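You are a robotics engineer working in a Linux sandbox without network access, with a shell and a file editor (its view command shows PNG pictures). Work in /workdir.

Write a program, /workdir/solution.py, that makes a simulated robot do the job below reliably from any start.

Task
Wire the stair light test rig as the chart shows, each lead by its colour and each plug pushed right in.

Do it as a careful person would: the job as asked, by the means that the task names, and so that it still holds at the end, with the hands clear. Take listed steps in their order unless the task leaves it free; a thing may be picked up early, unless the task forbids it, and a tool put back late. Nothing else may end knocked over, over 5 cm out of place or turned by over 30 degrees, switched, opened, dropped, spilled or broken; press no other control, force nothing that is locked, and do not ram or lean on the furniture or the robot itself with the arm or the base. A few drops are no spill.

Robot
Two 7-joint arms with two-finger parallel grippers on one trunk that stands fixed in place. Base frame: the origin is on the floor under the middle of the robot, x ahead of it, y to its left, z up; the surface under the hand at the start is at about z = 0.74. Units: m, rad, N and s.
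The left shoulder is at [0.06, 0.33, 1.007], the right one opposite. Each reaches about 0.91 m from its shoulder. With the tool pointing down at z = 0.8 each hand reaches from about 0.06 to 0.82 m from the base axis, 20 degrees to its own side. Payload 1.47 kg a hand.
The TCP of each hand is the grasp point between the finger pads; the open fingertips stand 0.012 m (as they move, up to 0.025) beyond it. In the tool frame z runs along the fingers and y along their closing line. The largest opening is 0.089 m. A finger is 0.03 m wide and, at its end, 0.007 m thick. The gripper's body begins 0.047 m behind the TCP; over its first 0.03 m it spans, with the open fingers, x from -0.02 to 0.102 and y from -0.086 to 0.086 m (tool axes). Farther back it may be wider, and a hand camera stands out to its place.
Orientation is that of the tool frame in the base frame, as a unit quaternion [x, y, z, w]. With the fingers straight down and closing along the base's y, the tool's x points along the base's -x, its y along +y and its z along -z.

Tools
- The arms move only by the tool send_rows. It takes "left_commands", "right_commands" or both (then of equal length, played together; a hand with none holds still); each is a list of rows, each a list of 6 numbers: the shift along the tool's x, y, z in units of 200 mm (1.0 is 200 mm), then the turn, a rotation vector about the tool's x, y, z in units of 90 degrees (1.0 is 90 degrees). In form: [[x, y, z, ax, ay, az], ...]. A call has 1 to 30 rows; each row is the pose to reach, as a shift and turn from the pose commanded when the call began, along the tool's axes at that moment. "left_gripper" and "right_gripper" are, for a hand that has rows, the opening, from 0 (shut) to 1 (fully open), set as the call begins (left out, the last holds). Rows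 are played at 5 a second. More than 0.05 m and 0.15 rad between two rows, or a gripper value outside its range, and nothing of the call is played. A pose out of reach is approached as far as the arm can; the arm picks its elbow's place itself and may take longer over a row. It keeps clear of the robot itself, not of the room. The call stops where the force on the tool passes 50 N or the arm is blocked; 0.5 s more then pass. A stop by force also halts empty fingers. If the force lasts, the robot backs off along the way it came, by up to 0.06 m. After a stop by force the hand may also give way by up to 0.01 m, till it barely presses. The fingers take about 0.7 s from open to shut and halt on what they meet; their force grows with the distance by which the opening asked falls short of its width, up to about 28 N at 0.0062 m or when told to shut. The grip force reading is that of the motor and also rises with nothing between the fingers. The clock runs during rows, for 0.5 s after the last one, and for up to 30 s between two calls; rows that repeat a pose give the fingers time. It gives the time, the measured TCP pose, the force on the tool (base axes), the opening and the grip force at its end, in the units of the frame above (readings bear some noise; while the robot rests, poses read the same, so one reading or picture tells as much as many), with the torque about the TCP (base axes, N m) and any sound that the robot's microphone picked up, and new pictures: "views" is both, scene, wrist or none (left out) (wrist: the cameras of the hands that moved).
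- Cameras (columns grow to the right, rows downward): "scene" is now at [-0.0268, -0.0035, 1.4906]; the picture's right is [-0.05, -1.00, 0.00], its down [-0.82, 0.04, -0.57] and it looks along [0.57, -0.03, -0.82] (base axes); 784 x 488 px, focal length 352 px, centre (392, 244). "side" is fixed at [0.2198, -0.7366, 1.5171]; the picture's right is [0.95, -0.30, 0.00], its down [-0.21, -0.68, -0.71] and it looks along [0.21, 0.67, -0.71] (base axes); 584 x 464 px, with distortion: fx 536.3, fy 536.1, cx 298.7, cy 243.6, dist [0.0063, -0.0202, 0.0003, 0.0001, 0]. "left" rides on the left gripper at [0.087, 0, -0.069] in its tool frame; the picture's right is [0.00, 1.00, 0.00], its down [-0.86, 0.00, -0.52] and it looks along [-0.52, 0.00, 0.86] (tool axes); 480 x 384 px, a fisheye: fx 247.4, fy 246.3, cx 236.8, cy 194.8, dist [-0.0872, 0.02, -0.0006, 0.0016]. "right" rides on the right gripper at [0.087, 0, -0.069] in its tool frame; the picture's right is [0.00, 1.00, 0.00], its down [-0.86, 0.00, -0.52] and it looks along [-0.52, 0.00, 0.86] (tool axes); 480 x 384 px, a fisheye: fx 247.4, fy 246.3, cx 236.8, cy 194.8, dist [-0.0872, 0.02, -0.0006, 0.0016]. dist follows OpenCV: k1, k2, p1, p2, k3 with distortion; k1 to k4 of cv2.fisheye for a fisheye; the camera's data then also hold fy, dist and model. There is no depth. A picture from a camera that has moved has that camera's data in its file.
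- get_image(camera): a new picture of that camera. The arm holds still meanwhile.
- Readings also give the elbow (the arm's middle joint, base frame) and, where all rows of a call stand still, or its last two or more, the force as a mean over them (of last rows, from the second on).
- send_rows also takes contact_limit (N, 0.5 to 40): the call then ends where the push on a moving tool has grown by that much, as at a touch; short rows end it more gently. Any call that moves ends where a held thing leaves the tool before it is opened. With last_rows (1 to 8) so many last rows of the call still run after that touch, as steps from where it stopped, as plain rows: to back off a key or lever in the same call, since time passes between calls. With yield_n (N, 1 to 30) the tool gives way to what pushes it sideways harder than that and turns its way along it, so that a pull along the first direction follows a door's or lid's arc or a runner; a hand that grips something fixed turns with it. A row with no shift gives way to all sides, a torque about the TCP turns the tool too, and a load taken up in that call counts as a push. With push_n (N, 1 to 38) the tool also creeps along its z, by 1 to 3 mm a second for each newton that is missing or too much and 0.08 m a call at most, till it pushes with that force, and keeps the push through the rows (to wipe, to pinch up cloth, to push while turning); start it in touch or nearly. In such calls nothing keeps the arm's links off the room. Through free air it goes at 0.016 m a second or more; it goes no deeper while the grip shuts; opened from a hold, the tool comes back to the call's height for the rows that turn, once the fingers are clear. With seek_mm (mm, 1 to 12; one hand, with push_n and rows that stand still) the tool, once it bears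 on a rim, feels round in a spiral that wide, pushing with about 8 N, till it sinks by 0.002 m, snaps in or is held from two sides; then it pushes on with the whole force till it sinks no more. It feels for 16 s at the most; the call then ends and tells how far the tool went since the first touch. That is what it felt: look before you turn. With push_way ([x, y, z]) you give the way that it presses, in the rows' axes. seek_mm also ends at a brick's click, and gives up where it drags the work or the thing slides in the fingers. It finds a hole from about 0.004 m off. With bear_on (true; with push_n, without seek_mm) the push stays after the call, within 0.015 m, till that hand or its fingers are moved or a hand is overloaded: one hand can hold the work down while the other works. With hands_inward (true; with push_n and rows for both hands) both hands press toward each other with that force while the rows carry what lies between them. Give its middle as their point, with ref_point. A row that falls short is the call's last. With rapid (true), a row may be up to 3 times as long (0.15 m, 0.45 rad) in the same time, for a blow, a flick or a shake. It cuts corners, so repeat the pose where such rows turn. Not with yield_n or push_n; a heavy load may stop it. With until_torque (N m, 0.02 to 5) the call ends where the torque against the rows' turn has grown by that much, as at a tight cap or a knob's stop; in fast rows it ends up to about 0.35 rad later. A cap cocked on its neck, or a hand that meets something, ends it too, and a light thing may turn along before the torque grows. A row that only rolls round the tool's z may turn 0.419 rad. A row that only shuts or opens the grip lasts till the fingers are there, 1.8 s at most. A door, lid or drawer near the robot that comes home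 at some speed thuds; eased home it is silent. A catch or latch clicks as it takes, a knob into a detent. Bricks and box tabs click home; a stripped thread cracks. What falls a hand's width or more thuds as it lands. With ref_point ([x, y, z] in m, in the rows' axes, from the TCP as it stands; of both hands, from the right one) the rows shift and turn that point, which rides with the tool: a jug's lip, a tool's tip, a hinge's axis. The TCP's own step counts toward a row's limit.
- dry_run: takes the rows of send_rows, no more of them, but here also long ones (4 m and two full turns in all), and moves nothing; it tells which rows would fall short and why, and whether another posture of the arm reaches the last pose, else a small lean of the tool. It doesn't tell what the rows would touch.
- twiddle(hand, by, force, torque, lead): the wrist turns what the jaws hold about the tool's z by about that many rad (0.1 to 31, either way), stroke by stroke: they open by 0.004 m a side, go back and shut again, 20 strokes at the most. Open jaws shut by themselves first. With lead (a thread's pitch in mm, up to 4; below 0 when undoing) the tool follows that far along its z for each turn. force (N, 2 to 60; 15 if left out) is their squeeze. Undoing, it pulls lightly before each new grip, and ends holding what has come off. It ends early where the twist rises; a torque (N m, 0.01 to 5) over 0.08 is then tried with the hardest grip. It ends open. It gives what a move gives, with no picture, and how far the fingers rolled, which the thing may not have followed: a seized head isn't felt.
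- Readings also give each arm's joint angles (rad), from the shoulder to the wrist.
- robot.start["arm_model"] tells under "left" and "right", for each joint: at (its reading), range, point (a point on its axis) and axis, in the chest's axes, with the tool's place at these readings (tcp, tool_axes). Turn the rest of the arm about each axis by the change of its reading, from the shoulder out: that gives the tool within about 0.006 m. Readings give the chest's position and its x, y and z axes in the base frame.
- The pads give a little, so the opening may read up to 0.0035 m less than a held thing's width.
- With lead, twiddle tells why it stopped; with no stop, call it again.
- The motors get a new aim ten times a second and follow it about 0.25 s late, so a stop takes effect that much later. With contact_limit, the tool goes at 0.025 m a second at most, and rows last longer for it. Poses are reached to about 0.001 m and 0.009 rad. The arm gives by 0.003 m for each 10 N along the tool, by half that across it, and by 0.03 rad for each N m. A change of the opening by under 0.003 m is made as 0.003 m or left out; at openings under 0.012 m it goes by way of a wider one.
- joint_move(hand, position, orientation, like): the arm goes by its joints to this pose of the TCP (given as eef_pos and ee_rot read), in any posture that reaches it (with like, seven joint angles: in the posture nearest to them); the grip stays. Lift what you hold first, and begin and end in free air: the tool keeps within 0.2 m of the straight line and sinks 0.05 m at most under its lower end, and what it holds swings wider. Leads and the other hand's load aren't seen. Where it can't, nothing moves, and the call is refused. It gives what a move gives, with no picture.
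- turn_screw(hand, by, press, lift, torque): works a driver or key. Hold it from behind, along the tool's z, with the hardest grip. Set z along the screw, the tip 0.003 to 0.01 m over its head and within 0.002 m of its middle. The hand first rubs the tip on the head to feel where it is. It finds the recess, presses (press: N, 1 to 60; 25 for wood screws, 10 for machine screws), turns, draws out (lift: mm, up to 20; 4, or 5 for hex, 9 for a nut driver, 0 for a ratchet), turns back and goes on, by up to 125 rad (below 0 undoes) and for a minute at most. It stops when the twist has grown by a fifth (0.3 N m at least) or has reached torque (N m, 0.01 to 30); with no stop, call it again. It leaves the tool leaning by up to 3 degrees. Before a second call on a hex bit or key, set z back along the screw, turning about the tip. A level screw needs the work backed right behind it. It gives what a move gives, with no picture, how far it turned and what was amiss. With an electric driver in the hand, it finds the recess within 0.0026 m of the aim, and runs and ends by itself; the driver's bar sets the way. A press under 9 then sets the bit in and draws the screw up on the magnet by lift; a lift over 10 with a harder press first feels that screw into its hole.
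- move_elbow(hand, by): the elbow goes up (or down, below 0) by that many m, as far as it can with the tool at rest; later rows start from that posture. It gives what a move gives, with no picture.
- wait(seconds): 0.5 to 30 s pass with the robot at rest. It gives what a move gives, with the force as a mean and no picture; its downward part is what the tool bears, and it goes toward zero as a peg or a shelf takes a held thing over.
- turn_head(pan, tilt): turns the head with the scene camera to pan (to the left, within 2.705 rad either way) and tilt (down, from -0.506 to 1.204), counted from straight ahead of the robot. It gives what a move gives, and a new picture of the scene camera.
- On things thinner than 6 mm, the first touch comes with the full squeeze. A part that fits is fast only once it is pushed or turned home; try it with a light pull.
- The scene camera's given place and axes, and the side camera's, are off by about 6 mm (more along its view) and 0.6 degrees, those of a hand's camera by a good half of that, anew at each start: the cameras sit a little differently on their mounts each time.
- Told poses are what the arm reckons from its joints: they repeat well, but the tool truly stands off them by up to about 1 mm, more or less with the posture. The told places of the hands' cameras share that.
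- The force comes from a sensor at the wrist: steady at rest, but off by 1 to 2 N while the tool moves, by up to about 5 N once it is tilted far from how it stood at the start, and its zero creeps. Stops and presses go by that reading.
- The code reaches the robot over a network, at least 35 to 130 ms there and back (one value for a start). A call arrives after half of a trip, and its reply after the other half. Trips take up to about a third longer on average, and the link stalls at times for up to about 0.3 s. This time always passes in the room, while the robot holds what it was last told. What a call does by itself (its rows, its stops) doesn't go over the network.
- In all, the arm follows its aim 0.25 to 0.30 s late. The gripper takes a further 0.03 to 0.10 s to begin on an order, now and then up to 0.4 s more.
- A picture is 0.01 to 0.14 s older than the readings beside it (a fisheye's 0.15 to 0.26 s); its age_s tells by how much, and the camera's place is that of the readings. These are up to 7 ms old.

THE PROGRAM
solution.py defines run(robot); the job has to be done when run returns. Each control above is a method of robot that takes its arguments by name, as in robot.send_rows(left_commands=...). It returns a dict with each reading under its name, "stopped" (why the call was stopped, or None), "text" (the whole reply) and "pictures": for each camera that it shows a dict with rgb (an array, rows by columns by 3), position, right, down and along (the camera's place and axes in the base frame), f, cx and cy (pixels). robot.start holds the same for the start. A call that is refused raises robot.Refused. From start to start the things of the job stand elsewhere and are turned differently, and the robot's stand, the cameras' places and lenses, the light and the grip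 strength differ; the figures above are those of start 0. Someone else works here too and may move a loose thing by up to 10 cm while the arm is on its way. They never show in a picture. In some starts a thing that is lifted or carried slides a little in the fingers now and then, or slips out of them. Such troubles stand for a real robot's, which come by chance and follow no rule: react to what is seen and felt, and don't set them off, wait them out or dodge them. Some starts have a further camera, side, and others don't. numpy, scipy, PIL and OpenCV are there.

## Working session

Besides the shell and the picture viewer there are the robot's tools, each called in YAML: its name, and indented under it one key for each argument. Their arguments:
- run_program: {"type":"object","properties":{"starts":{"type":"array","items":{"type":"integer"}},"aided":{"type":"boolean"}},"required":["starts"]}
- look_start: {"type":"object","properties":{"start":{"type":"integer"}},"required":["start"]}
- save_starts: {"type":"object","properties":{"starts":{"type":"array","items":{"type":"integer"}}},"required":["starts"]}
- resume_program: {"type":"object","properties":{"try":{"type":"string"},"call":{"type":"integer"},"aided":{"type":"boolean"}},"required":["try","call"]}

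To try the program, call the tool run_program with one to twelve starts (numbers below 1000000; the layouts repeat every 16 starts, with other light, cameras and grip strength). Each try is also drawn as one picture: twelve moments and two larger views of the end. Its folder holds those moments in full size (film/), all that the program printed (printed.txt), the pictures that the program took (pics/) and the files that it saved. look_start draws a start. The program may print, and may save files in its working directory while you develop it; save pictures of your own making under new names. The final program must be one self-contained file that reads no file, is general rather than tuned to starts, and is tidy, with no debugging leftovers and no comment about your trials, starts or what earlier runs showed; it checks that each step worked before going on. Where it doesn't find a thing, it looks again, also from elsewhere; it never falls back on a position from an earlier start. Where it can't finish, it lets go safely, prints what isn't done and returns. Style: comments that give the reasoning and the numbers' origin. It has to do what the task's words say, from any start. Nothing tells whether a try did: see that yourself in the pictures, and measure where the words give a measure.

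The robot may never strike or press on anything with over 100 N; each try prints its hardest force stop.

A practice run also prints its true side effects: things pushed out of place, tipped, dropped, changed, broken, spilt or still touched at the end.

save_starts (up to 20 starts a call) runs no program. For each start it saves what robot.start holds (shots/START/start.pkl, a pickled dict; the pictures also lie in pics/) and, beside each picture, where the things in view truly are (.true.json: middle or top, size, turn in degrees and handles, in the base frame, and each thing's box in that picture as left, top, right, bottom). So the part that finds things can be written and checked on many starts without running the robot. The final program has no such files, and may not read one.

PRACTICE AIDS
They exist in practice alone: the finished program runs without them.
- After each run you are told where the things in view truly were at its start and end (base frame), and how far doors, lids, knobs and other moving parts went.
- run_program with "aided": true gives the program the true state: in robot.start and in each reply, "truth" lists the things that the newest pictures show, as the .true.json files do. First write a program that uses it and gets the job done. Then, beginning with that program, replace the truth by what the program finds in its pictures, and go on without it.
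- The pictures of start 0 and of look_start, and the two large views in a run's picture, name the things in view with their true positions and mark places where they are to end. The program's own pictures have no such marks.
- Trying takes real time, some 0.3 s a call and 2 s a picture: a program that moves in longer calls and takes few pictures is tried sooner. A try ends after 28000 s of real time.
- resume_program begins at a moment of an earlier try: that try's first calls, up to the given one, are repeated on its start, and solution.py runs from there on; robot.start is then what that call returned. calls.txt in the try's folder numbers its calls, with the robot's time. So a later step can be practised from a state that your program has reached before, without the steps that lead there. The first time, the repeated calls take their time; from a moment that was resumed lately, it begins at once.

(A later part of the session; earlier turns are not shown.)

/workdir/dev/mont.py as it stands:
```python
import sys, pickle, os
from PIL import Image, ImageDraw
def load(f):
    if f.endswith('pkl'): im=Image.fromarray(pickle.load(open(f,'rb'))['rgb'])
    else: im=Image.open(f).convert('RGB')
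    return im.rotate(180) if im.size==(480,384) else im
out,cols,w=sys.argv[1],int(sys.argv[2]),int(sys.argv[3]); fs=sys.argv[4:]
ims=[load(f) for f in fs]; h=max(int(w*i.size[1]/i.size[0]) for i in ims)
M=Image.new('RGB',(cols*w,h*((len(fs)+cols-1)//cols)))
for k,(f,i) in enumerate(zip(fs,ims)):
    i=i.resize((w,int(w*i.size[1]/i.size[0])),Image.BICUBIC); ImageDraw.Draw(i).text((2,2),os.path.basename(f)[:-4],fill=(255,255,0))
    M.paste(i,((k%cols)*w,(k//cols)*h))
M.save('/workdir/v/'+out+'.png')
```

```bash
cd /workdir/dev; cat log.py ed.py lib.py L build.py t8.py; ls /workdir/runs | tail -30
```

```text
import pickle as _pk, time as _time, re as _re, sys as _sys
_T0 = _time.time(); _N = [0, 0, 0.0]
np.set_printoptions(precision=4, suppress=True, linewidth=250)
def note(*a):
    with open("log.txt", "a") as f: print("  #", *a, file=f)
def mm(v): return (np.asarray(v) * 1000).round(1)
def _caller():
    f = _sys._getframe(2); names = []
    while f and len(names) < 6:
        if f.f_code.co_name not in ("call", "send", "move", "picture", "look", "<module>", "run", "go"): names.append(f.f_code.co_name)
        f = f.f_back
    return "<".join(names[:2])
def log_call(body, control, args, reply):
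    _N[0] += 1
    if "time" in reply: _N[2] = reply["time"]
    s = f"c{_N[0]} t={_N[2]:.1f} w={_time.time()-_T0:.0f} {_caller()} {control if control!='send_rows' else ''}"
    for h in ("left", "right"):
        if h + "_commands" in args or args.get("hand") == h:
            P = body.rig.inverse() @ Pose(np.array(reply[h + "_eef_pos"]), Rotation.from_quat(reply[h + "_ee_rot"]).as_matrix())
            s += f" {h[0].upper()} n={len(args.get(h+'_commands',[]))} at={mm(P.at)} r={Rotation.from_matrix(P.axes@attitude().T).as_rotvec().round(3)} F={reply[h+'_force']} T={reply[h+'_wrist_torque']} w={reply[h+'_width']*1000:.1f} g={reply[h+'_grip_force']} q={np.round(reply[h+'_joint angles'],1)}"
    extra = [l for l in reply["text"].split("\n") if not _re.match(r"(stops so far|\w+ joints allow|time|left_|right_|chest|head |picture|left:|right:|scene:|side:)", l) and l.strip()]
    with open("log.txt", "a") as f: print(_re.sub(r"\[ +", "[", _re.sub(r" +", " ", s)), {k: v for k, v in args.items() if "commands" not in k and "gripper" not in k and k not in ("camera", "push_way")} or "", reply.get("stopped") or "", " | ".join(extra)[:400] if control != "get_image" else "", file=f)
def keep(hand, view):
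    _N[1] += 1
    _pk.dump(dict(view.picture, pose=view.pose.numbers(), tool=view.tool.numbers(), rig=hand.body.rig.numbers(), width=float(hand.reading("width")), truth=hand.body.state.get("truth")), open(f"k{_N[0]:03d}_{hand.name[0]}_{_caller().split('<')[0]}.pkl", "wb"))
def true_plugs(body, colour):
    return [mm(body.rig.inward(np.array(t["centre"]))) for t in body.state.get("truth") or [] if t["name"] == colour + " plug"]
def stash(job):
    _pk.dump(dict(labels=job.labels, mounts=[h.mount.numbers() for h in job.hands], rig=job.body.rig.numbers()), open("stash.pkl", "wb"))
def sub(f,a,b,n=1):
    p='/workdir/src/'+[x for x in __import__('os').listdir('/workdir/src') if x.startswith(str(f))][0]
    s=open(p).read(); assert s.count(a)>=1,(f,a); assert n!=1 or s.count(a)==1,('many',a)
    open(p,'w').write(s.replace(a,b))
def between(f,a,b,new):
    p='/workdir/src/'+[x for x in __import__('os').listdir('/workdir/src') if x.startswith(str(f))][0]
    s=open(p).read(); i=s.index(a); j=s.index(b,i+1) if b else len(s)
    open(p,'w').write(s[:i]+new+s[j:])
import build, pickle, glob, time, json, sys
from PIL import Image
VERB=[True]
def note(*a):
    if VERB[0]: print('  #',*a)
def keep(*a,**k): pass
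open('/tmp/all.py','w').write(build.source())
exec(compile(build.source(),'/tmp/all.py','exec'))
np.set_printoptions(precision=4,suppress=True,linewidth=200)
def load(pat): return pickle.load(open(sorted(glob.glob('/workdir/runs/'+pat))[0],'rb'))
def true_rig(start):
    T=json.load(open(f'/workdir/shots/{start%16}/pics/000_scene.true.json'))['things']
    P={c:np.mean([t["centre"] for t in T if t["name"]==c+" plug"],0) for c in ("yellow","green","blue")}
    l=unit(P["yellow"]-P["green"]); f=np.cross(l,UP)
    o=(P["yellow"]+P["green"]+P["blue"])/3+0.071*f; o[2]=0.748
    return Pose(o,np.array([f,l,UP]).T)
def kview(f):
    p=pickle.load(open(f,'rb')); v=HandView(p,Pose.of(p['pose']),Pose.of(p['tool']),p['width']); v.rig=Pose.of(p['rig']); return v
def mm(v): return (np.asarray(v)*1000).round(1)
def pic(f):
    d=json.load(open(f[:-4]+'.json')); d['rgb']=np.array(Image.open(f).convert('RGB')); return d
#!/bin/bash
# compact log view: L run from to
sed -n "$2,$3p" /workdir/runs/$1/log.txt | grep -v "get_image" | grep -v "every row is in reach" | grep -v "# stock" | sed -E 's/ w=[0-9]+ / /; s/ T=\[[^]]*\]//; s/array|np.float64//g; s/; the commanded pose is now the measured one//; s/ \(the readings are from after the stop\)//; s/ \(1 is at the shoulder\)//; s/ +/ /g; s/, / /g; s/ g=[0-9.]+//; s/.contact_limit.: /cl/' | cut -c1-${4:-260}
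import glob,sys
def source(dev=True, extra=''):
    out=[]
    for f in sorted(glob.glob('/workdir/src/[0-9]*.py')):
        for l in open(f):
            if l.rstrip().endswith('#DEV') and not dev: continue
            out.append(l)
    return ''.join(out)+extra
if __name__=='__main__':
    dev=sys.argv[1]!='final'
    extra=''.join(open('/workdir/dev/'+f).read() for f in sys.argv[1:]) if dev else ''
    open('/workdir/solution.py','w').write(source(dev,extra))
from lib import *
VERB[0]=False
chart="red yellow white red blue yellow white green orange blue black green orange black".split()
L=dict(yellow=(346,302),orange=(238,194),red=(130,86),blue=(22,-22),black=(-86,-130),white=(-194,-238),green=(-302,-346))
rng=np.random.default_rng(0)
for k in range(12):
    loose={c:[plug_pose([-.074,y/1000+rng.normal()*.0015,.007,0,0]) for y in v] for c,v in L.items()}; filled=set(); o=[]
    t=time.time()
    while (s:=next_step(chart,loose,filled)):
        p,i=s; filled.add(i); loose[chart[i]]=[q for q in loose[chart[i]] if q is not p]; o.append(f"{chart[i][:3]}{p.at[1]*1000:.0f}>{SOCKET_Y[i]*1000:.0f}")
    print(' '.join(o[::2]),round(time.time()-t,1))
002_start0
003_start0
004_start1
004_start11
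004_start12
004_start13
004_start15
004_start2
004_start3
004_start4
004_start5
004_start6
004_start7
004_start8
005_start0
005_start11
005_start13
005_start8
006_start0
006_start11
006_start13
006_start6
007_start0
007_start11
007_start13
007_start6
008_start19
008_start34
008_start57
008_start75
```

```bash
cd /workdir/src; cat 30_rig.py
```

```text
# ------------------------------------------------------- the rig and the chart

def face_model(margin=0.0):
    """Points on the rig's face and their colours; white paper as far as `margin` round it."""
    y, z = (g.ravel() for g in np.meshgrid(
        np.arange(0.002 - RIG_HALF_WIDTH - margin, RIG_HALF_WIDTH + margin - 0.004, 0.006),
        np.arange(0.003 - margin, RIG_HEIGHT + margin - 0.005, 0.008)))
    # Scattered within their cells, so that a match varies smoothly with the pose.
    jitter = np.random.default_rng(0).uniform(-0.5, 0.5, (2, len(y)))
    y, z = y + 0.006 * jitter[0], z + 0.008 * jitter[1]
    rgb = np.full((len(y), 3), 220.0)
    rgb[(abs(y) < RIG_HALF_WIDTH + 0.001) & (z > -0.001) & (z < RIG_HEIGHT)] = RIG_RGB
    for first, last, colour in PANELS:
        panel = ((y < SOCKET_Y[first] + PANEL_MARGIN) & (y > SOCKET_Y[last] - PANEL_MARGIN)
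                 & (z > PANEL_BOTTOM) & (z < PANEL_TOP))
        rgb[panel] = colour
        rgb[panel & (z > 0.078)] *= 0.75  # the title's letters cover about a quarter
    points = np.outer(y, LEFT) + np.outer(z, UP)
    return points, rgb


def yellow_patches(view):
    """Middles and areas (pixels) of patches that may be the yellow SUPPLY panel."""
    smooth = cv2.GaussianBlur(view.rgb, (0, 0), 1.0)
    hue, saturation, _ = cv2.split(cv2.cvtColor(smooth / 255, cv2.COLOR_RGB2HSV))
    mask = ((hue > 42) & (hue < 80) & (saturation > 0.55)).astype(np.uint8)
    mask = cv2.morphologyEx(mask, cv2.MORPH_OPEN, np.ones((5, 5), np.uint8))
    _, _, stats, middles = cv2.connectedComponentsWithStats(mask)
    return [(middle, area) for (_, _, w, h, area), middle in zip(stats[1:], middles[1:])
            if 80 < area < 6000 and area > 0.45 * w * h and 0.3 < w / h < 3.5]


def find_rig(view):
    """The rig's frame in the base frame, to about a centimetre, or None."""
    points, model = face_model()
    model[np.linalg.norm(points[:, None] - SOCKETS, axis=2).min(1) < SOCKET_RADIUS] = 60

    def score(rows):  # x and y of the SUPPLY panel, yaw
        middles = np.c_[rows[:, :2], np.full(len(rows), height)]
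        spread = (points - SUPPLY_MIDDLE) @ turn("z", rows[:, 2]).transpose(0, 2, 1)
        return likeness(view.colours(middles[:, None] + spread), model)

    height = MAT_HEIGHT_GUESS + SUPPLY_MIDDLE[2]
    fits = []
    for middle, _ in yellow_patches(view):
        rows = np.array([[*view.at_height(middle, height)[:2], yaw]
                         for yaw in np.arange(-0.8, 0.8, 0.02)])
        fits.append(climb(score, rows[score(rows).argmax()], np.array([0.01, 0.008, 0.03]), 8, 48))
    (x, y, yaw), match = max(fits, key=lambda fit: fit[1], default=((0, 0, 0), 0))
    note("find_rig", [round(float(f[1]), 2) for f in fits])  #DEV
    if match < 0.62:  # the face in plain view gives about 0.8, its drawing on the chart 0.5
        return None
    return Pose(np.array([x, y, height]) - turn("z", yaw) @ SUPPLY_MIDDLE, turn("z", yaw))


def read_chart(view):
    """The colour that the chart gives each socket, or None if it can't be read.

    The chart is a scale drawing of the rig's face, with a coloured line down from
    each socket. A smaller drawing nearer by looks the same as one of full size
    farther off, so the face's model is fitted at full size.
    """
    points, model = face_model(margin=0.014)
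    off_lines = (abs(points[:, 1:2] - SOCKET_Y).min(1) > 0.008) | (points[:, 2] > 0.078)
    points, model = points[off_lines], model[off_lines]

    def place(rows, on_face):  # pixel of the SUPPLY panel, log distance, yaw, lean, roll
        middles = view.pose.at + view.rays(rows[:, :2]) * np.exp(rows[:, 2:3])
        axes = turn("z", rows[:, 3]) @ turn("y", rows[:, 4]) @ turn("x", rows[:, 5])
        return middles[:, None] + (on_face - SUPPLY_MIDDLE) @ axes.transpose(0, 2, 1)

    def score(rows):
        return likeness(view.colours(place(rows, points)), model)

    fits = []
    for middle, area in yellow_patches(view):
        away = view.focal[0] * 0.085 / np.sqrt(area)  # the panel is 85 mm square
        rows = np.array([[*middle, np.log(away) + far, yaw, 0.5, 0]
                         for far in np.arange(-0.8, 0.2, 0.025) for yaw in np.arange(-0.6, 0.6, 0.05)])
        spread = np.array([1.5, 1.5, 0.02, 0.05, 0.12, 0.015])
        fits.append(climb(score, rows[score(rows).argmax()], spread, 16, 96))
    best, match = max(fits, key=lambda fit: fit[1], default=(None, 0))
    note("chart", [round(float(f[1]), 2) for f in fits], best)  #DEV
    if match < 0.55:  # a true fit gives about 0.7, other things under 0.3
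        return None

    def colours_at(y, heights):
        spots = np.array([[0, side, z] for side in y for z in heights])
        return view.colours(place(best[None], spots)).reshape(len(y), len(heights), 3).mean(1)

    # The dot on the socket is the line's widest part; the panel beside it tells the light.
    panels = [colour for first, last, colour in PANELS for _ in range(first, last + 1)]
    white = 220 * np.median(colours_at(SOCKET_Y - 0.016, [SOCKET_Z]) / panels, 0)
    inks = colours_at(SOCKET_Y, SOCKET_Z + np.array([0.001, -0.001, -0.003])) / white
    # Every lead has two ends, so every colour is dealt out twice.
    names = 2 * list(COLOURS)
    misfit = np.linalg.norm(inks[:, None] - np.array([COLOURS[name] for name in names]), axis=2)
    sockets, dealt = linear_sum_assignment(misfit)
    note("inks", misfit[sockets, dealt].round(2), (misfit[sockets, dealt] - misfit.min(1)).max())  #DEV
    if (misfit[sockets, dealt] - misfit.min(1)).max() > 0.1 or misfit[sockets, dealt].max() > 0.45:
        return None
    return [names[i] for i in dealt]


def face_patch(view, middle, half):
    """Brightness of a square of the rig's face as seen from straight ahead."""
    count = round(half / PATCH_STEP)
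    offsets = np.arange(-count, count + 1) * PATCH_STEP
    points = middle + offsets[None, :, None] * LEFT + offsets[:, None, None] * UP
    return view.colours(points)[..., :2].mean(2)  # without blue, in which the yellow panel is dark


def spot(view, point, template, slack, least, opening=1):
    """The pixel at which a mark on the face shows, within `slack` of `point`, or None."""
    sight = point - view.pose.at
    if np.linalg.norm(sight) > 0.42 or unit(sight)[0] < 0.45:
        return None  # too small or too aslant to measure
    patch = face_patch(view, point, len(template) // 2 * PATCH_STEP + slack)
    patch = cv2.morphologyEx(patch, cv2.MORPH_OPEN, cv2.getStructuringElement(cv2.MORPH_ELLIPSE, (opening, opening)))
    match = cv2.matchTemplate(patch, template, cv2.TM_CCOEFF_NORMED)
    _, peak, _, (col, row) = cv2.minMaxLoc(match)
    if peak < least or not (0 < col < len(match) - 1 and 0 < row < len(match) - 1):
        return None
    y = col - len(match) // 2 + vertex(*match[row, col - 1:col + 2])
    z = row - len(match) // 2 + vertex(*match[row - 1:row + 2, col])
    return view.project(point + PATCH_STEP * (y * LEFT + z * UP))


def spot_sockets(view, slack):
    """Pixels of the empty sockets that lie within `slack` of where the view expects them."""
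    offsets = np.arange(-25, 26) * PATCH_STEP
    disc = ramp(np.hypot(*np.meshgrid(offsets, offsets)), SOCKET_RADIUS - 0.001, SOCKET_RADIUS + 0.001)
    # The opening wipes out the thin ring of bright metal in the dark disc. A finger,
    # cable or plug across the disc brings the match well below 0.92.
    pixels = [spot(view, socket, disc.astype(np.float32), slack, 0.92, opening=7) for socket in SOCKETS]
    return {index: pixel for index, pixel in enumerate(pixels) if pixel is not None}


def learn_labels(views):
    """A picture of the letter over each socket: these stay in view when the sockets fill up."""
    best = {}
    for view in views:
        for index, pixel in spot_sockets(view, 0.004).items():
            ray = view.rays(pixel)
            away = -view.pose.at[0] / ray[0]
            label = face_patch(view, view.pose.at + ray * away + LABEL_RISE * UP, 0.0115)
            margins = label[:, [0, -1]]
            # Bare panel shows on both sides unless a finger is in the way.
            if margins.min() > 0.7 * margins.max() and away < best.get(index, (1,))[0]:
                best[index] = away, label
    return {index: label for index, (_, label) in best.items()}


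def rig_shift(view, labels, slack=0.012):
    """Where the view shows the rig, in the frame that it was thought to have, or None."""
    marks = [(SOCKETS[index], pixel) for index, pixel in spot_sockets(view, slack).items()]
    for index, label in labels.items():
        point = SOCKETS[index] + LABEL_RISE * UP
        marks.append((point, spot(view, point, label, slack, 0.8)))
    marks = [mark for mark in marks if mark[1] is not None]
    if len(marks) < 3:
        return None
    points, pixels = (np.array(column) for column in zip(*marks))

    def misses(x):
        return view.project(Pose.of([*x[:3], 0, 0, x[3]]).outward(points)) - pixels

    # The rig may slide and turn; its height seems to change only by the arm's error.
    x = least_squares(lambda x: np.r_[misses(x).ravel() / 0.3, x / (0.005, 0.003, 0.001, 0.02)],
                      np.zeros(4), x_scale=1e-3, loss="soft_l1").x
    agreeing = np.linalg.norm(misses(x), axis=1) < 1.2
    note("rig_shift", len(marks), agreeing.sum(), (points[agreeing, 2] > SOCKET_Z).sum(), (x * 1000).round(1), abs(misses(x)).mean().round(2))  #DEV
    # The sockets all look alike: only a letter shows that they aren't miscounted.
    if agreeing.sum() < max(3, 0.6 * len(marks)) or not (points[agreeing, 2] > SOCKET_Z).any():
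        return None
    return Pose.of([*x[:3], 0, 0, x[3]])


def vertex(before, peak, after):
    """Offset of the top of the parabola through three neighbouring values."""
    return 0.5 * (before - after) / min(before - 2 * peak + after, -1e-9)


def finger_outline():
    """Points on the outline of the fully open fingers, with the way along it and out of it.

    In the tool's frame, as the hand's camera sees them. The stated sizes of the
    fingers were refined to a tenth of a millimetre against the rig's sockets.
    """
    edges = (((15.2, 51.8, 3.0), (15.2, 51.8, 10.5), (0, 1, 0)),       # back of the finger
             ((15.2, 47.5, 10.8), (15.2, 50.8, 10.8), (0, 0, 1)),      # its end
             ((-11.0, 44.55, 11.3), (11.0, 44.55, 11.3), (0, 0, 1)),   # end of the pad
             ((-14.7, 44.55, -16.0), (-14.7, 44.55, 8.0), (0, -1, 0)))  # far side of the pad
    rows = [np.array([point / 1000, unit(np.subtract(end, start)), out]) * (1, side, 1)
            for side in (1, -1) for start, end, out in edges for point in np.linspace(start, end, 6)]
    return np.array(rows).transpose(1, 0, 2)


def trace_fingers(views):
    """Pixels and normals of the fingers' outline in pictures taken with the hand open."""
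    # The fingers are dark in every picture; what lies behind them is light in some.
    image = np.max([cv2.GaussianBlur(view.rgb.mean(2), (0, 0), 0.6) for view in views], 0)
    view = View(views[0].picture, CAMERA_ON_TOOL)
    points, along, out = finger_outline()
    pixels = view.project(points)
    normals = unit(view.project(points + 1e-4 * along) - pixels)[:, ::-1] * (1, -1)
    normals *= np.sign(((view.project(points + 1e-4 * out) - pixels) * normals).sum(1))[:, None]
    shift = np.zeros(3)
    for blur, spread in ((4, 0.006), (1, 0.001)):
        soft = np.log(cv2.GaussianBlur(image, (0, 0), blur) + 10)

        def contrast(shifts):
            at = view.project(points + shifts[:, None])
            return (sample(soft, at + blur * normals) - sample(soft, at - blur * normals)).mean(1)

        shift, _ = climb(contrast, shift, np.full(3, spread), 10, 600)
    pixels = view.project(points + shift)
    across = np.arange(-4, 4.1, 0.25)
    profiles = sample(image, pixels[:, None] + normals[:, None] * across[:, None])
    slope = np.maximum(np.diff(profiles, axis=1), 1e-3) ** 2
    offsets = (slope * (across[1:] - 0.125)).sum(1) / slope.sum(1)
    return pixels + normals * offsets[:, None], normals


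def calibrate(views, rig):
    """Fit the rig's frame and each camera's offset on its mount to the hands' pictures.

    A camera sits up to a centimetre off its told place, and a pin has to meet its
    hole within a millimetre or two. The fingers in the picture tie the camera to
    the tool, the sockets tie it to the rig. `views` holds a list for each hand.
    """
    outline = finger_outline()[0]
    traces = [trace_fingers(own) for own in views]
    sightings = []

    def unpack(x):
        return rig @ Pose.of([*x[:3], 0, 0, x[3]]), [Pose.of(six) for six in x[4:].reshape(-1, 6)]

    def socket_misses(x):
        frame, mounts = unpack(x)
        misses = []
        for hand, view, found in sightings:
            view.pose = frame.inverse() @ view.told @ mounts[hand]
            misses += [view.project(SOCKETS[i]) - pixel for i, pixel in found.items()]
        return np.ravel(misses)

    def errors(x):
        # Each term over its scatter. That of the mounts is stated; that of the
        # sockets is mostly the arm's own millimetre.
        terms = [x[:4] / 0.05, (x[4:].reshape(-1, 2, 3) / [[0.004], [0.006]]).ravel(), socket_misses(x) / 1.5]
        for own, (pixels, normals), mount in zip(views, traces, unpack(x)[1]):
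            own[0].pose = CAMERA_ON_TOOL @ mount
            terms.append(((own[0].project(outline) - pixels) * normals).sum(1) / 0.3)
        return np.concatenate(terms)

    def sight(x, slack):
        frame, mounts = unpack(x)
        return [(hand, view, spot_sockets(View(view.picture, frame.inverse() @ view.told @ mounts[hand]), slack))
                for hand, own in enumerate(views) for view in own]

    x = least_squares(errors, np.zeros(4 + 6 * len(views)), x_scale=1e-3, loss="soft_l1").x
    # The head camera's guess may be off by more than the sockets' pitch: try those around it.
    guesses = [np.r_[shift, x[2:]] for shift in itertools.product(np.arange(-2, 3) * 0.018, repeat=2)]
    x = max(guesses, key=lambda guess: sum(len(found) for _, _, found in sight(guess, 0.015)))
    for slack in (0.015, 0.004):
        sightings = sight(x, slack)
        x = least_squares(errors, x, x_scale=1e-3, loss="soft_l1").x
    seen = {index for _, _, found in sightings for index in found}
    note("calibrated", [len(s[2]) for s in sightings], len(seen), (x * 1000).round(1), np.median(abs(socket_misses(x))).round(2))  #DEV
    # The gaps between the panels let at most 9 sockets fit if the row is miscounted.
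    if len(seen) < 11 or min(len(found) for _, _, found in sightings) < 4 or np.median(abs(socket_misses(x))) > 1:
        return None
    return unpack(x)
```

```bash
cd /workdir; grep -n "TROUBLE\|=========" runs/008_start34/log.txt | cut -c1-170; grep -n "TROUBLE\|=========" runs/008_start75/log.txt | cut -c1-170; ls runs/008_start34 | tr '\n' ' '
```

```text
28:  # ========= orange [-75.  238.5   7. ] -54.0
71:  # ========= orange press -54.0
94:  # ========= orange [-72.8 191.9   7. ] -254.0
137:  # ========= red [-73.9 129.9   7. ] 290.0
178:  # ========= red press 290.0
200:  # ========= red [-76.5  85.2   7. ] 160.0
244:  # ========= yellow [-74.  347.4   7. ] 254.0
286:  # ========= yellow [-75.4 301.8   7. ] 54.0
305:  # TROUBLE the fingers shut to 0 mm, not on the yellow plug alone
339:  # ========= yellow [-55.3 305.5   7. ] 54.0
359:  # TROUBLE the fingers shut to 26 mm, not on the yellow plug alone
393:  # ========= yellow [-50.6 306.7   7. ] 54.0
412:  # TROUBLE stopped in row 6 (left hand): the force on the tool changed by as much as was asked; the commanded pose now lies on the row's line, as far along as the to
447:  # ========= white [ -81.8 -238.5    7. ] 18.0
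490:  # ========= white [ -76.2 -190.9    7. ] 218.0
509:  # TROUBLE the fingers shut to 0 mm, not on the white plug alone
544:  # ========= white [11.  71.9  7. ] 218.0
549:  # TROUBLE the white plug is not where it was
584:  # ========= white [ -74.  -185.8    7. ] 218.0
593:  # TROUBLE the white plug is not where it was
28:  # ========= orange [-75.4 237.8   7. ] -54.0
71:  # ========= orange press -54.0
95:  # ========= orange [-73.4 195.1   7. ] -254.0
144:  # ========= orange press -254.0
168:  # ========= red [-74.6 131.7   7. ] 290.0
210:  # ========= red press 290.0
235:  # ========= red [-75.7  86.8   7. ] 160.0
278:  # ========= yellow [-76.8 344.5   7. ] 254.0
320:  # ========= yellow press 254.0
340:  # ========= yellow [-76.2 302.5   7. ] 54.0
361:  # TROUBLE stopped in row 2 (left hand): the held thing left the tool; the commanded pose is now the measured one
395:  # ========= yellow [-48.1 309.5   7. ] 54.0
413:  # TROUBLE stopped in row 6 (left hand): the force on the tool changed by as much as was asked; the commanded pose now lies on the row's line, as far along as the to
447:  # ========= yellow [-46.9 309.2   7. ] 54.0
465:  # TROUBLE stopped in row 5 (left hand): the force on the tool changed by as much as was asked; the commanded pose now lies on the row's line, as far along as the to
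499:  # ========= white [ -76.9 -237.6    7. ] 18.0
545:  # ========= white [ -74.5 -192.9    7. ] 218.0
565:  # TROUBLE stopped in row 6 (left hand): the force on the tool changed by as much as was asked; the commanded pose now lies on the row's line, as far along as the to
600:  # ========= white [ -78.8 -186.3    7. ] 218.0
605:  # TROUBLE the white plug is not where it was
640:  # ========= white [ -79.1 -186.5    7. ] 218.0
645:  # TROUBLE the white plug is not where it was
calls.txt film film.png k016_r_study_chart.pkl k018_r_sight_plug.pkl k020_r_sight_plug.pkl k024_r_pick.pkl k027_r_pick.pkl k030_r_insert.pkl k044_r_wire.pkl k046_r_press_home.pkl k065_r_sight_plug.pkl k067_r_sight_plug.pkl k071_r_pick.pkl k074_r_pick.pkl k077_r_insert.pkl k091_r_wire.pkl k094_l_sight_plug.pkl k096_l_sight_plug.pkl k100_l_pick.pkl k103_l_pick.pkl k106_l_insert.pkl k117_l_wire.pkl k119_l_press_home.pkl k138_r_sight_plug.pkl k140_r_sight_plug.pkl k144_r_pick.pkl k147_r_pick.pkl k150_r_insert.pkl k164_r_wire.pkl k167_l_sight_plug.pkl k169_l_sight_plug.pkl k173_l_pick.pkl k176_l_pick.pkl k179_l_insert.pkl k191_l_wire.pkl k193_l_sight_plug.pkl k195_l_sight_plug.pkl k199_l_pick.pkl k202_l_work.pkl k209_r_overview.pkl k211_r_overview.pkl k214_l_overview.pkl k216_l_overview.pkl k218_l_sight_plug.pkl k220_l_sight_plug.pkl k224_l_pick.pkl k228_l_work.pkl k235_l_overview.pkl k237_l_overview.pkl k240_r_overview.pkl k242_r_overview.pkl k245_l_sight_plug.pkl k247_l_sight_plug.pkl k251_l_pick.pkl k253_l_work.pkl k261_r_overview.pkl k263_r_overview.pkl k266_l_overview.pkl k268_l_overview.pkl k271_r_sight_plug.pkl k273_r_sight_plug.pkl k277_r_pick.pkl k280_r_pick.pkl k283_r_insert.pkl k296_r_wire.pkl k298_r_sight_plug.pkl k300_r_sight_plug.pkl k304_r_pick.pkl k307_r_work.pkl k314_l_overview.pkl k316_l_overview.pkl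 k319_r_overview.pkl k321_r_overview.pkl k323_r_sight_plug.pkl k324_r_work.pkl k331_l_overview.pkl k333_l_overview.pkl k336_r_overview.pkl k338_r_overview.pkl k340_r_sight_plug.pkl k342_r_sight_plug.pkl k343_r_work.pkl log.txt pics printed.txt solution.py stash.pkl 
```

```bash
cd /workdir; dev/L 008_start34 490 512 250; dev/L 008_start75 345 362 250; cd dev; python3 mont.py a 3 480 ../runs/008_start34/k273*.pkl ../runs/008_start34/k277*.pkl ../runs/008_start34/k300*.pkl ../runs/008_start34/k304*.pkl ../runs/008_start34/k307*.pkl ../runs/008_start34/k321*.pkl
```

```text
 # ========= white [ -76.2 -190.9 7. ] 218.0
c297 t=472.3 sight_plug<wire R n=8 at=[-87.3 -251.2 115.2] r=[-0.001 -0.001 -0.001] F=[0.3 -0.1 -0.2] w=0.0 q=[-1.1 0.6 1.1 2. -0.8 0.7 -2.7] 
 # rig_shift 11 11 7 [-0.9 0.6 -0.4 -0.3] 0.09
 # found [(0.67 ([ -69.1 -177.2 7.  -150.5 0. ]))] [([ -68.7 -179.4 10.6]) ([-11.7 18.9 42.6])]
c299 t=473.8 sight_plug<wire R n=3 at=[-79.6 -175.1 115.3] r=[0.005 0.001 -0.153] F=[-0.2 0.0 -0.1] w=0.0 q=[-0.9 0.6 1. 2. -0.8 0.7 -2.4] 
 # rig_shift 11 11 7 [-0.2 1.1 -0.2 1.2] 0.13
 # found [(0.69 ([ -70.3 -180.9 7.  -292.4 0. ]))] [([ -68.7 -180.4 10.6]) ([-11.5 17.8 42.6])]
 # two sides 0.59 [ -71.2 -180.3 8.7 -265.5 -78.7]
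 # way in [-53.7 -25.6 0. ]
c301 t=475.3 pick<wire R n=2 at=[-134.7 -203.3 90.9] r=[-0.004 0. -0.292] F=[0.4 -0.1 -0.2] w=0.0 q=[-1. 0.4 1. 2.2 -0.8 0.6 -2.2] 
c302 t=480.1 pick<wire R n=21 at=[-80.8 -178.4 45.6] r=[-0.002 0.002 -0.292] F=[0.0 -0.4 -0.8] w=0.0 q=[-0.7 0.7 0.8 2. -1. 0.7 -2.1] {cl5} 
c303 t=481.1 pick<wire R n=2 at=[-80.6 -177.4 46.6] r=[-0.004 0.002 -0.292] F=[-0.4 -0.8 -0.3] w=27.6 q=[-0.7 0.7 0.8 2. -1. 0.7 -2.1] 
 # low 0.18 [ 2.1 -1.9 0. -67.1 -0. ]
c305 t=483.0 pick<wire R n=6 at=[-80.9 -177.8 32.9] r=[0.003 -0.012 -0.295] F=[-1.9 -1.6 5.4] w=28.5 q=[-0.7 0.7 0.8 2. -1.1 0.6 -2. ] {cl8} 
c306 t=484.0 set_opening<pick R n=2 at=[-78.5 -177.3 41.2] r=[-0.003 -0.014 -0.298] F=[-2.5 -0.4 7.3] w=0.0 q=[-0.7 0.7 0.8 2. -1. 0.6 -2. ] stopped in row 1 (right hand): the force on the tool passed its limit at 50 N stopped in row 1 (right hand): 
 # TROUBLE the fingers shut to 0 mm not on the white plug alone
c308 t=485.8 set_opening<let_go R n=2 at=[-78.6 -177.4 40.8] r=[-0.003 -0.014 -0.3 ] F=[-0.3 -0.4 -0.4] w=23.6 q=[-0.7 0.7 0.8 2. -1. 0.6 -2. ] 
c309 t=487.6 let_go<work R n=5 at=[-83.3 -177.3 130.9] r=[-0.003 -0.014 -0.298] F=[0.0 -0.1 0.0] w=23.9 q=[-0.8 0.5 1. 2. -0.8 0.7 -2.2] 
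c235 t=387.4 sight_plug<wire L n=4 at=[-79.7 289.5 115.5] r=[0.004 0. 0.403] F=[0.0 0.5 -0.1] w=0.0 q=[-1.1 0.8 1.3 1.9 -1.2 1. -2. ] 
 # rig_shift 6 6 4 [-0.4 0.4 0.1 0. ] 0.04
 # found [(0.6 ([-69.5 295.  7.  407.6 -0. ]))] [([-12.2 254.3 42.4]) ([-67.2 295.3 8.4])]
 # two sides 0.7 [-70.2 294.7 7.9 396.3 39.5]
 # way in [-4.8 11. 0. ]
c237 t=389.9 pick<wire L n=1 at=[-84.1 301.3 91. ] r=[-0.005 0.002 0.41 ] F=[-0.2 0.3 -0.1] w=0.0 q=[-1.1 0.9 1.3 1.9 -1.2 1. -2. ] 
c238 t=393.0 pick<wire L n=12 at=[-79.5 290.9 46.1] r=[0.005 0.004 0.41 ] F=[-0.5 1.0 0.2] w=0.0 q=[-1. 0.9 1.2 1.9 -1.3 0.9 -2. ] {cl5} 
c239 t=394.0 pick<wire L n=2 at=[-79.8 291. 46.2] r=[-0.005 -0.006 0.41 ] F=[-0.6 1.5 0.1] w=27.6 q=[-1. 0.9 1.2 1.9 -1.3 0.9 -2. ] 
 # low 0.76 [ 10.4 4.8 -0. 431.6 -0. ]
c241 t=396.0 pick<wire L n=6 at=[-79.7 290.6 30. ] r=[0.004 0.002 0.401] F=[-0.9 0.5 0.2] w=27.9 q=[-1. 0.9 1.1 1.9 -1.3 0.9 -2. ] {cl8} 
c242 t=397.6 set_opening<pick L n=2 at=[-79.4 290.4 31.5] r=[0.004 0. 0.401] F=[-0.3 0.0 2.9] w=12.7 q=[-1. 0.9 1.1 1.9 -1.3 0.9 -1.9] 
c244 t=398.8 pick<wire L n=2 at=[-80.4 290.1 43.5] r=[-0.005 0.002 0.41 ] F=[-0.1 0.2 -0.1] w=0.0 q=[-1. 0.9 1.2 1.9 -1.3 0.9 -2. ] {cl6} stopped in row 2 (left hand): the held thing left the tool stopped in row 2 (left hand): the held thing left the
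 # TROUBLE stopped in row 2 (left hand): the held thing left the tool
```

View /workdir/dev/v/a.png

```text
The path /workdir/dev/v/a.png does not exist. Please provide a valid path.
```

```bash
cd /workdir/dev; cat mont.py; ls -la /workdir/v/a.png
```

```text
import sys, pickle, os
from PIL import Image, ImageDraw
def load(f):
    if f.endswith('pkl'): im=Image.fromarray(pickle.load(open(f,'rb'))['rgb'])
    else: im=Image.open(f).convert('RGB')
    return im.rotate(180) if im.size==(480,384) else im
out,cols,w=sys.argv[1],int(sys.argv[2]),int(sys.argv[3]); fs=sys.argv[4:]
ims=[load(f) for f in fs]; h=max(int(w*i.size[1]/i.size[0]) for i in ims)
M=Image.new('RGB',(cols*w,h*((len(fs)+cols-1)//cols)))
for k,(f,i) in enumerate(zip(fs,ims)):
    i=i.resize((w,int(w*i.size[1]/i.size[0])),Image.BICUBIC); ImageDraw.Draw(i).text((2,2),os.path.basename(f)[:-4],fill=(255,255,0))
    M.paste(i,((k%cols)*w,(k//cols)*h))
M.save('/workdir/v/'+out+'.png')
-rw-r--r-- 1 agent agent 1324666 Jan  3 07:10 /workdir/v/a.png
```

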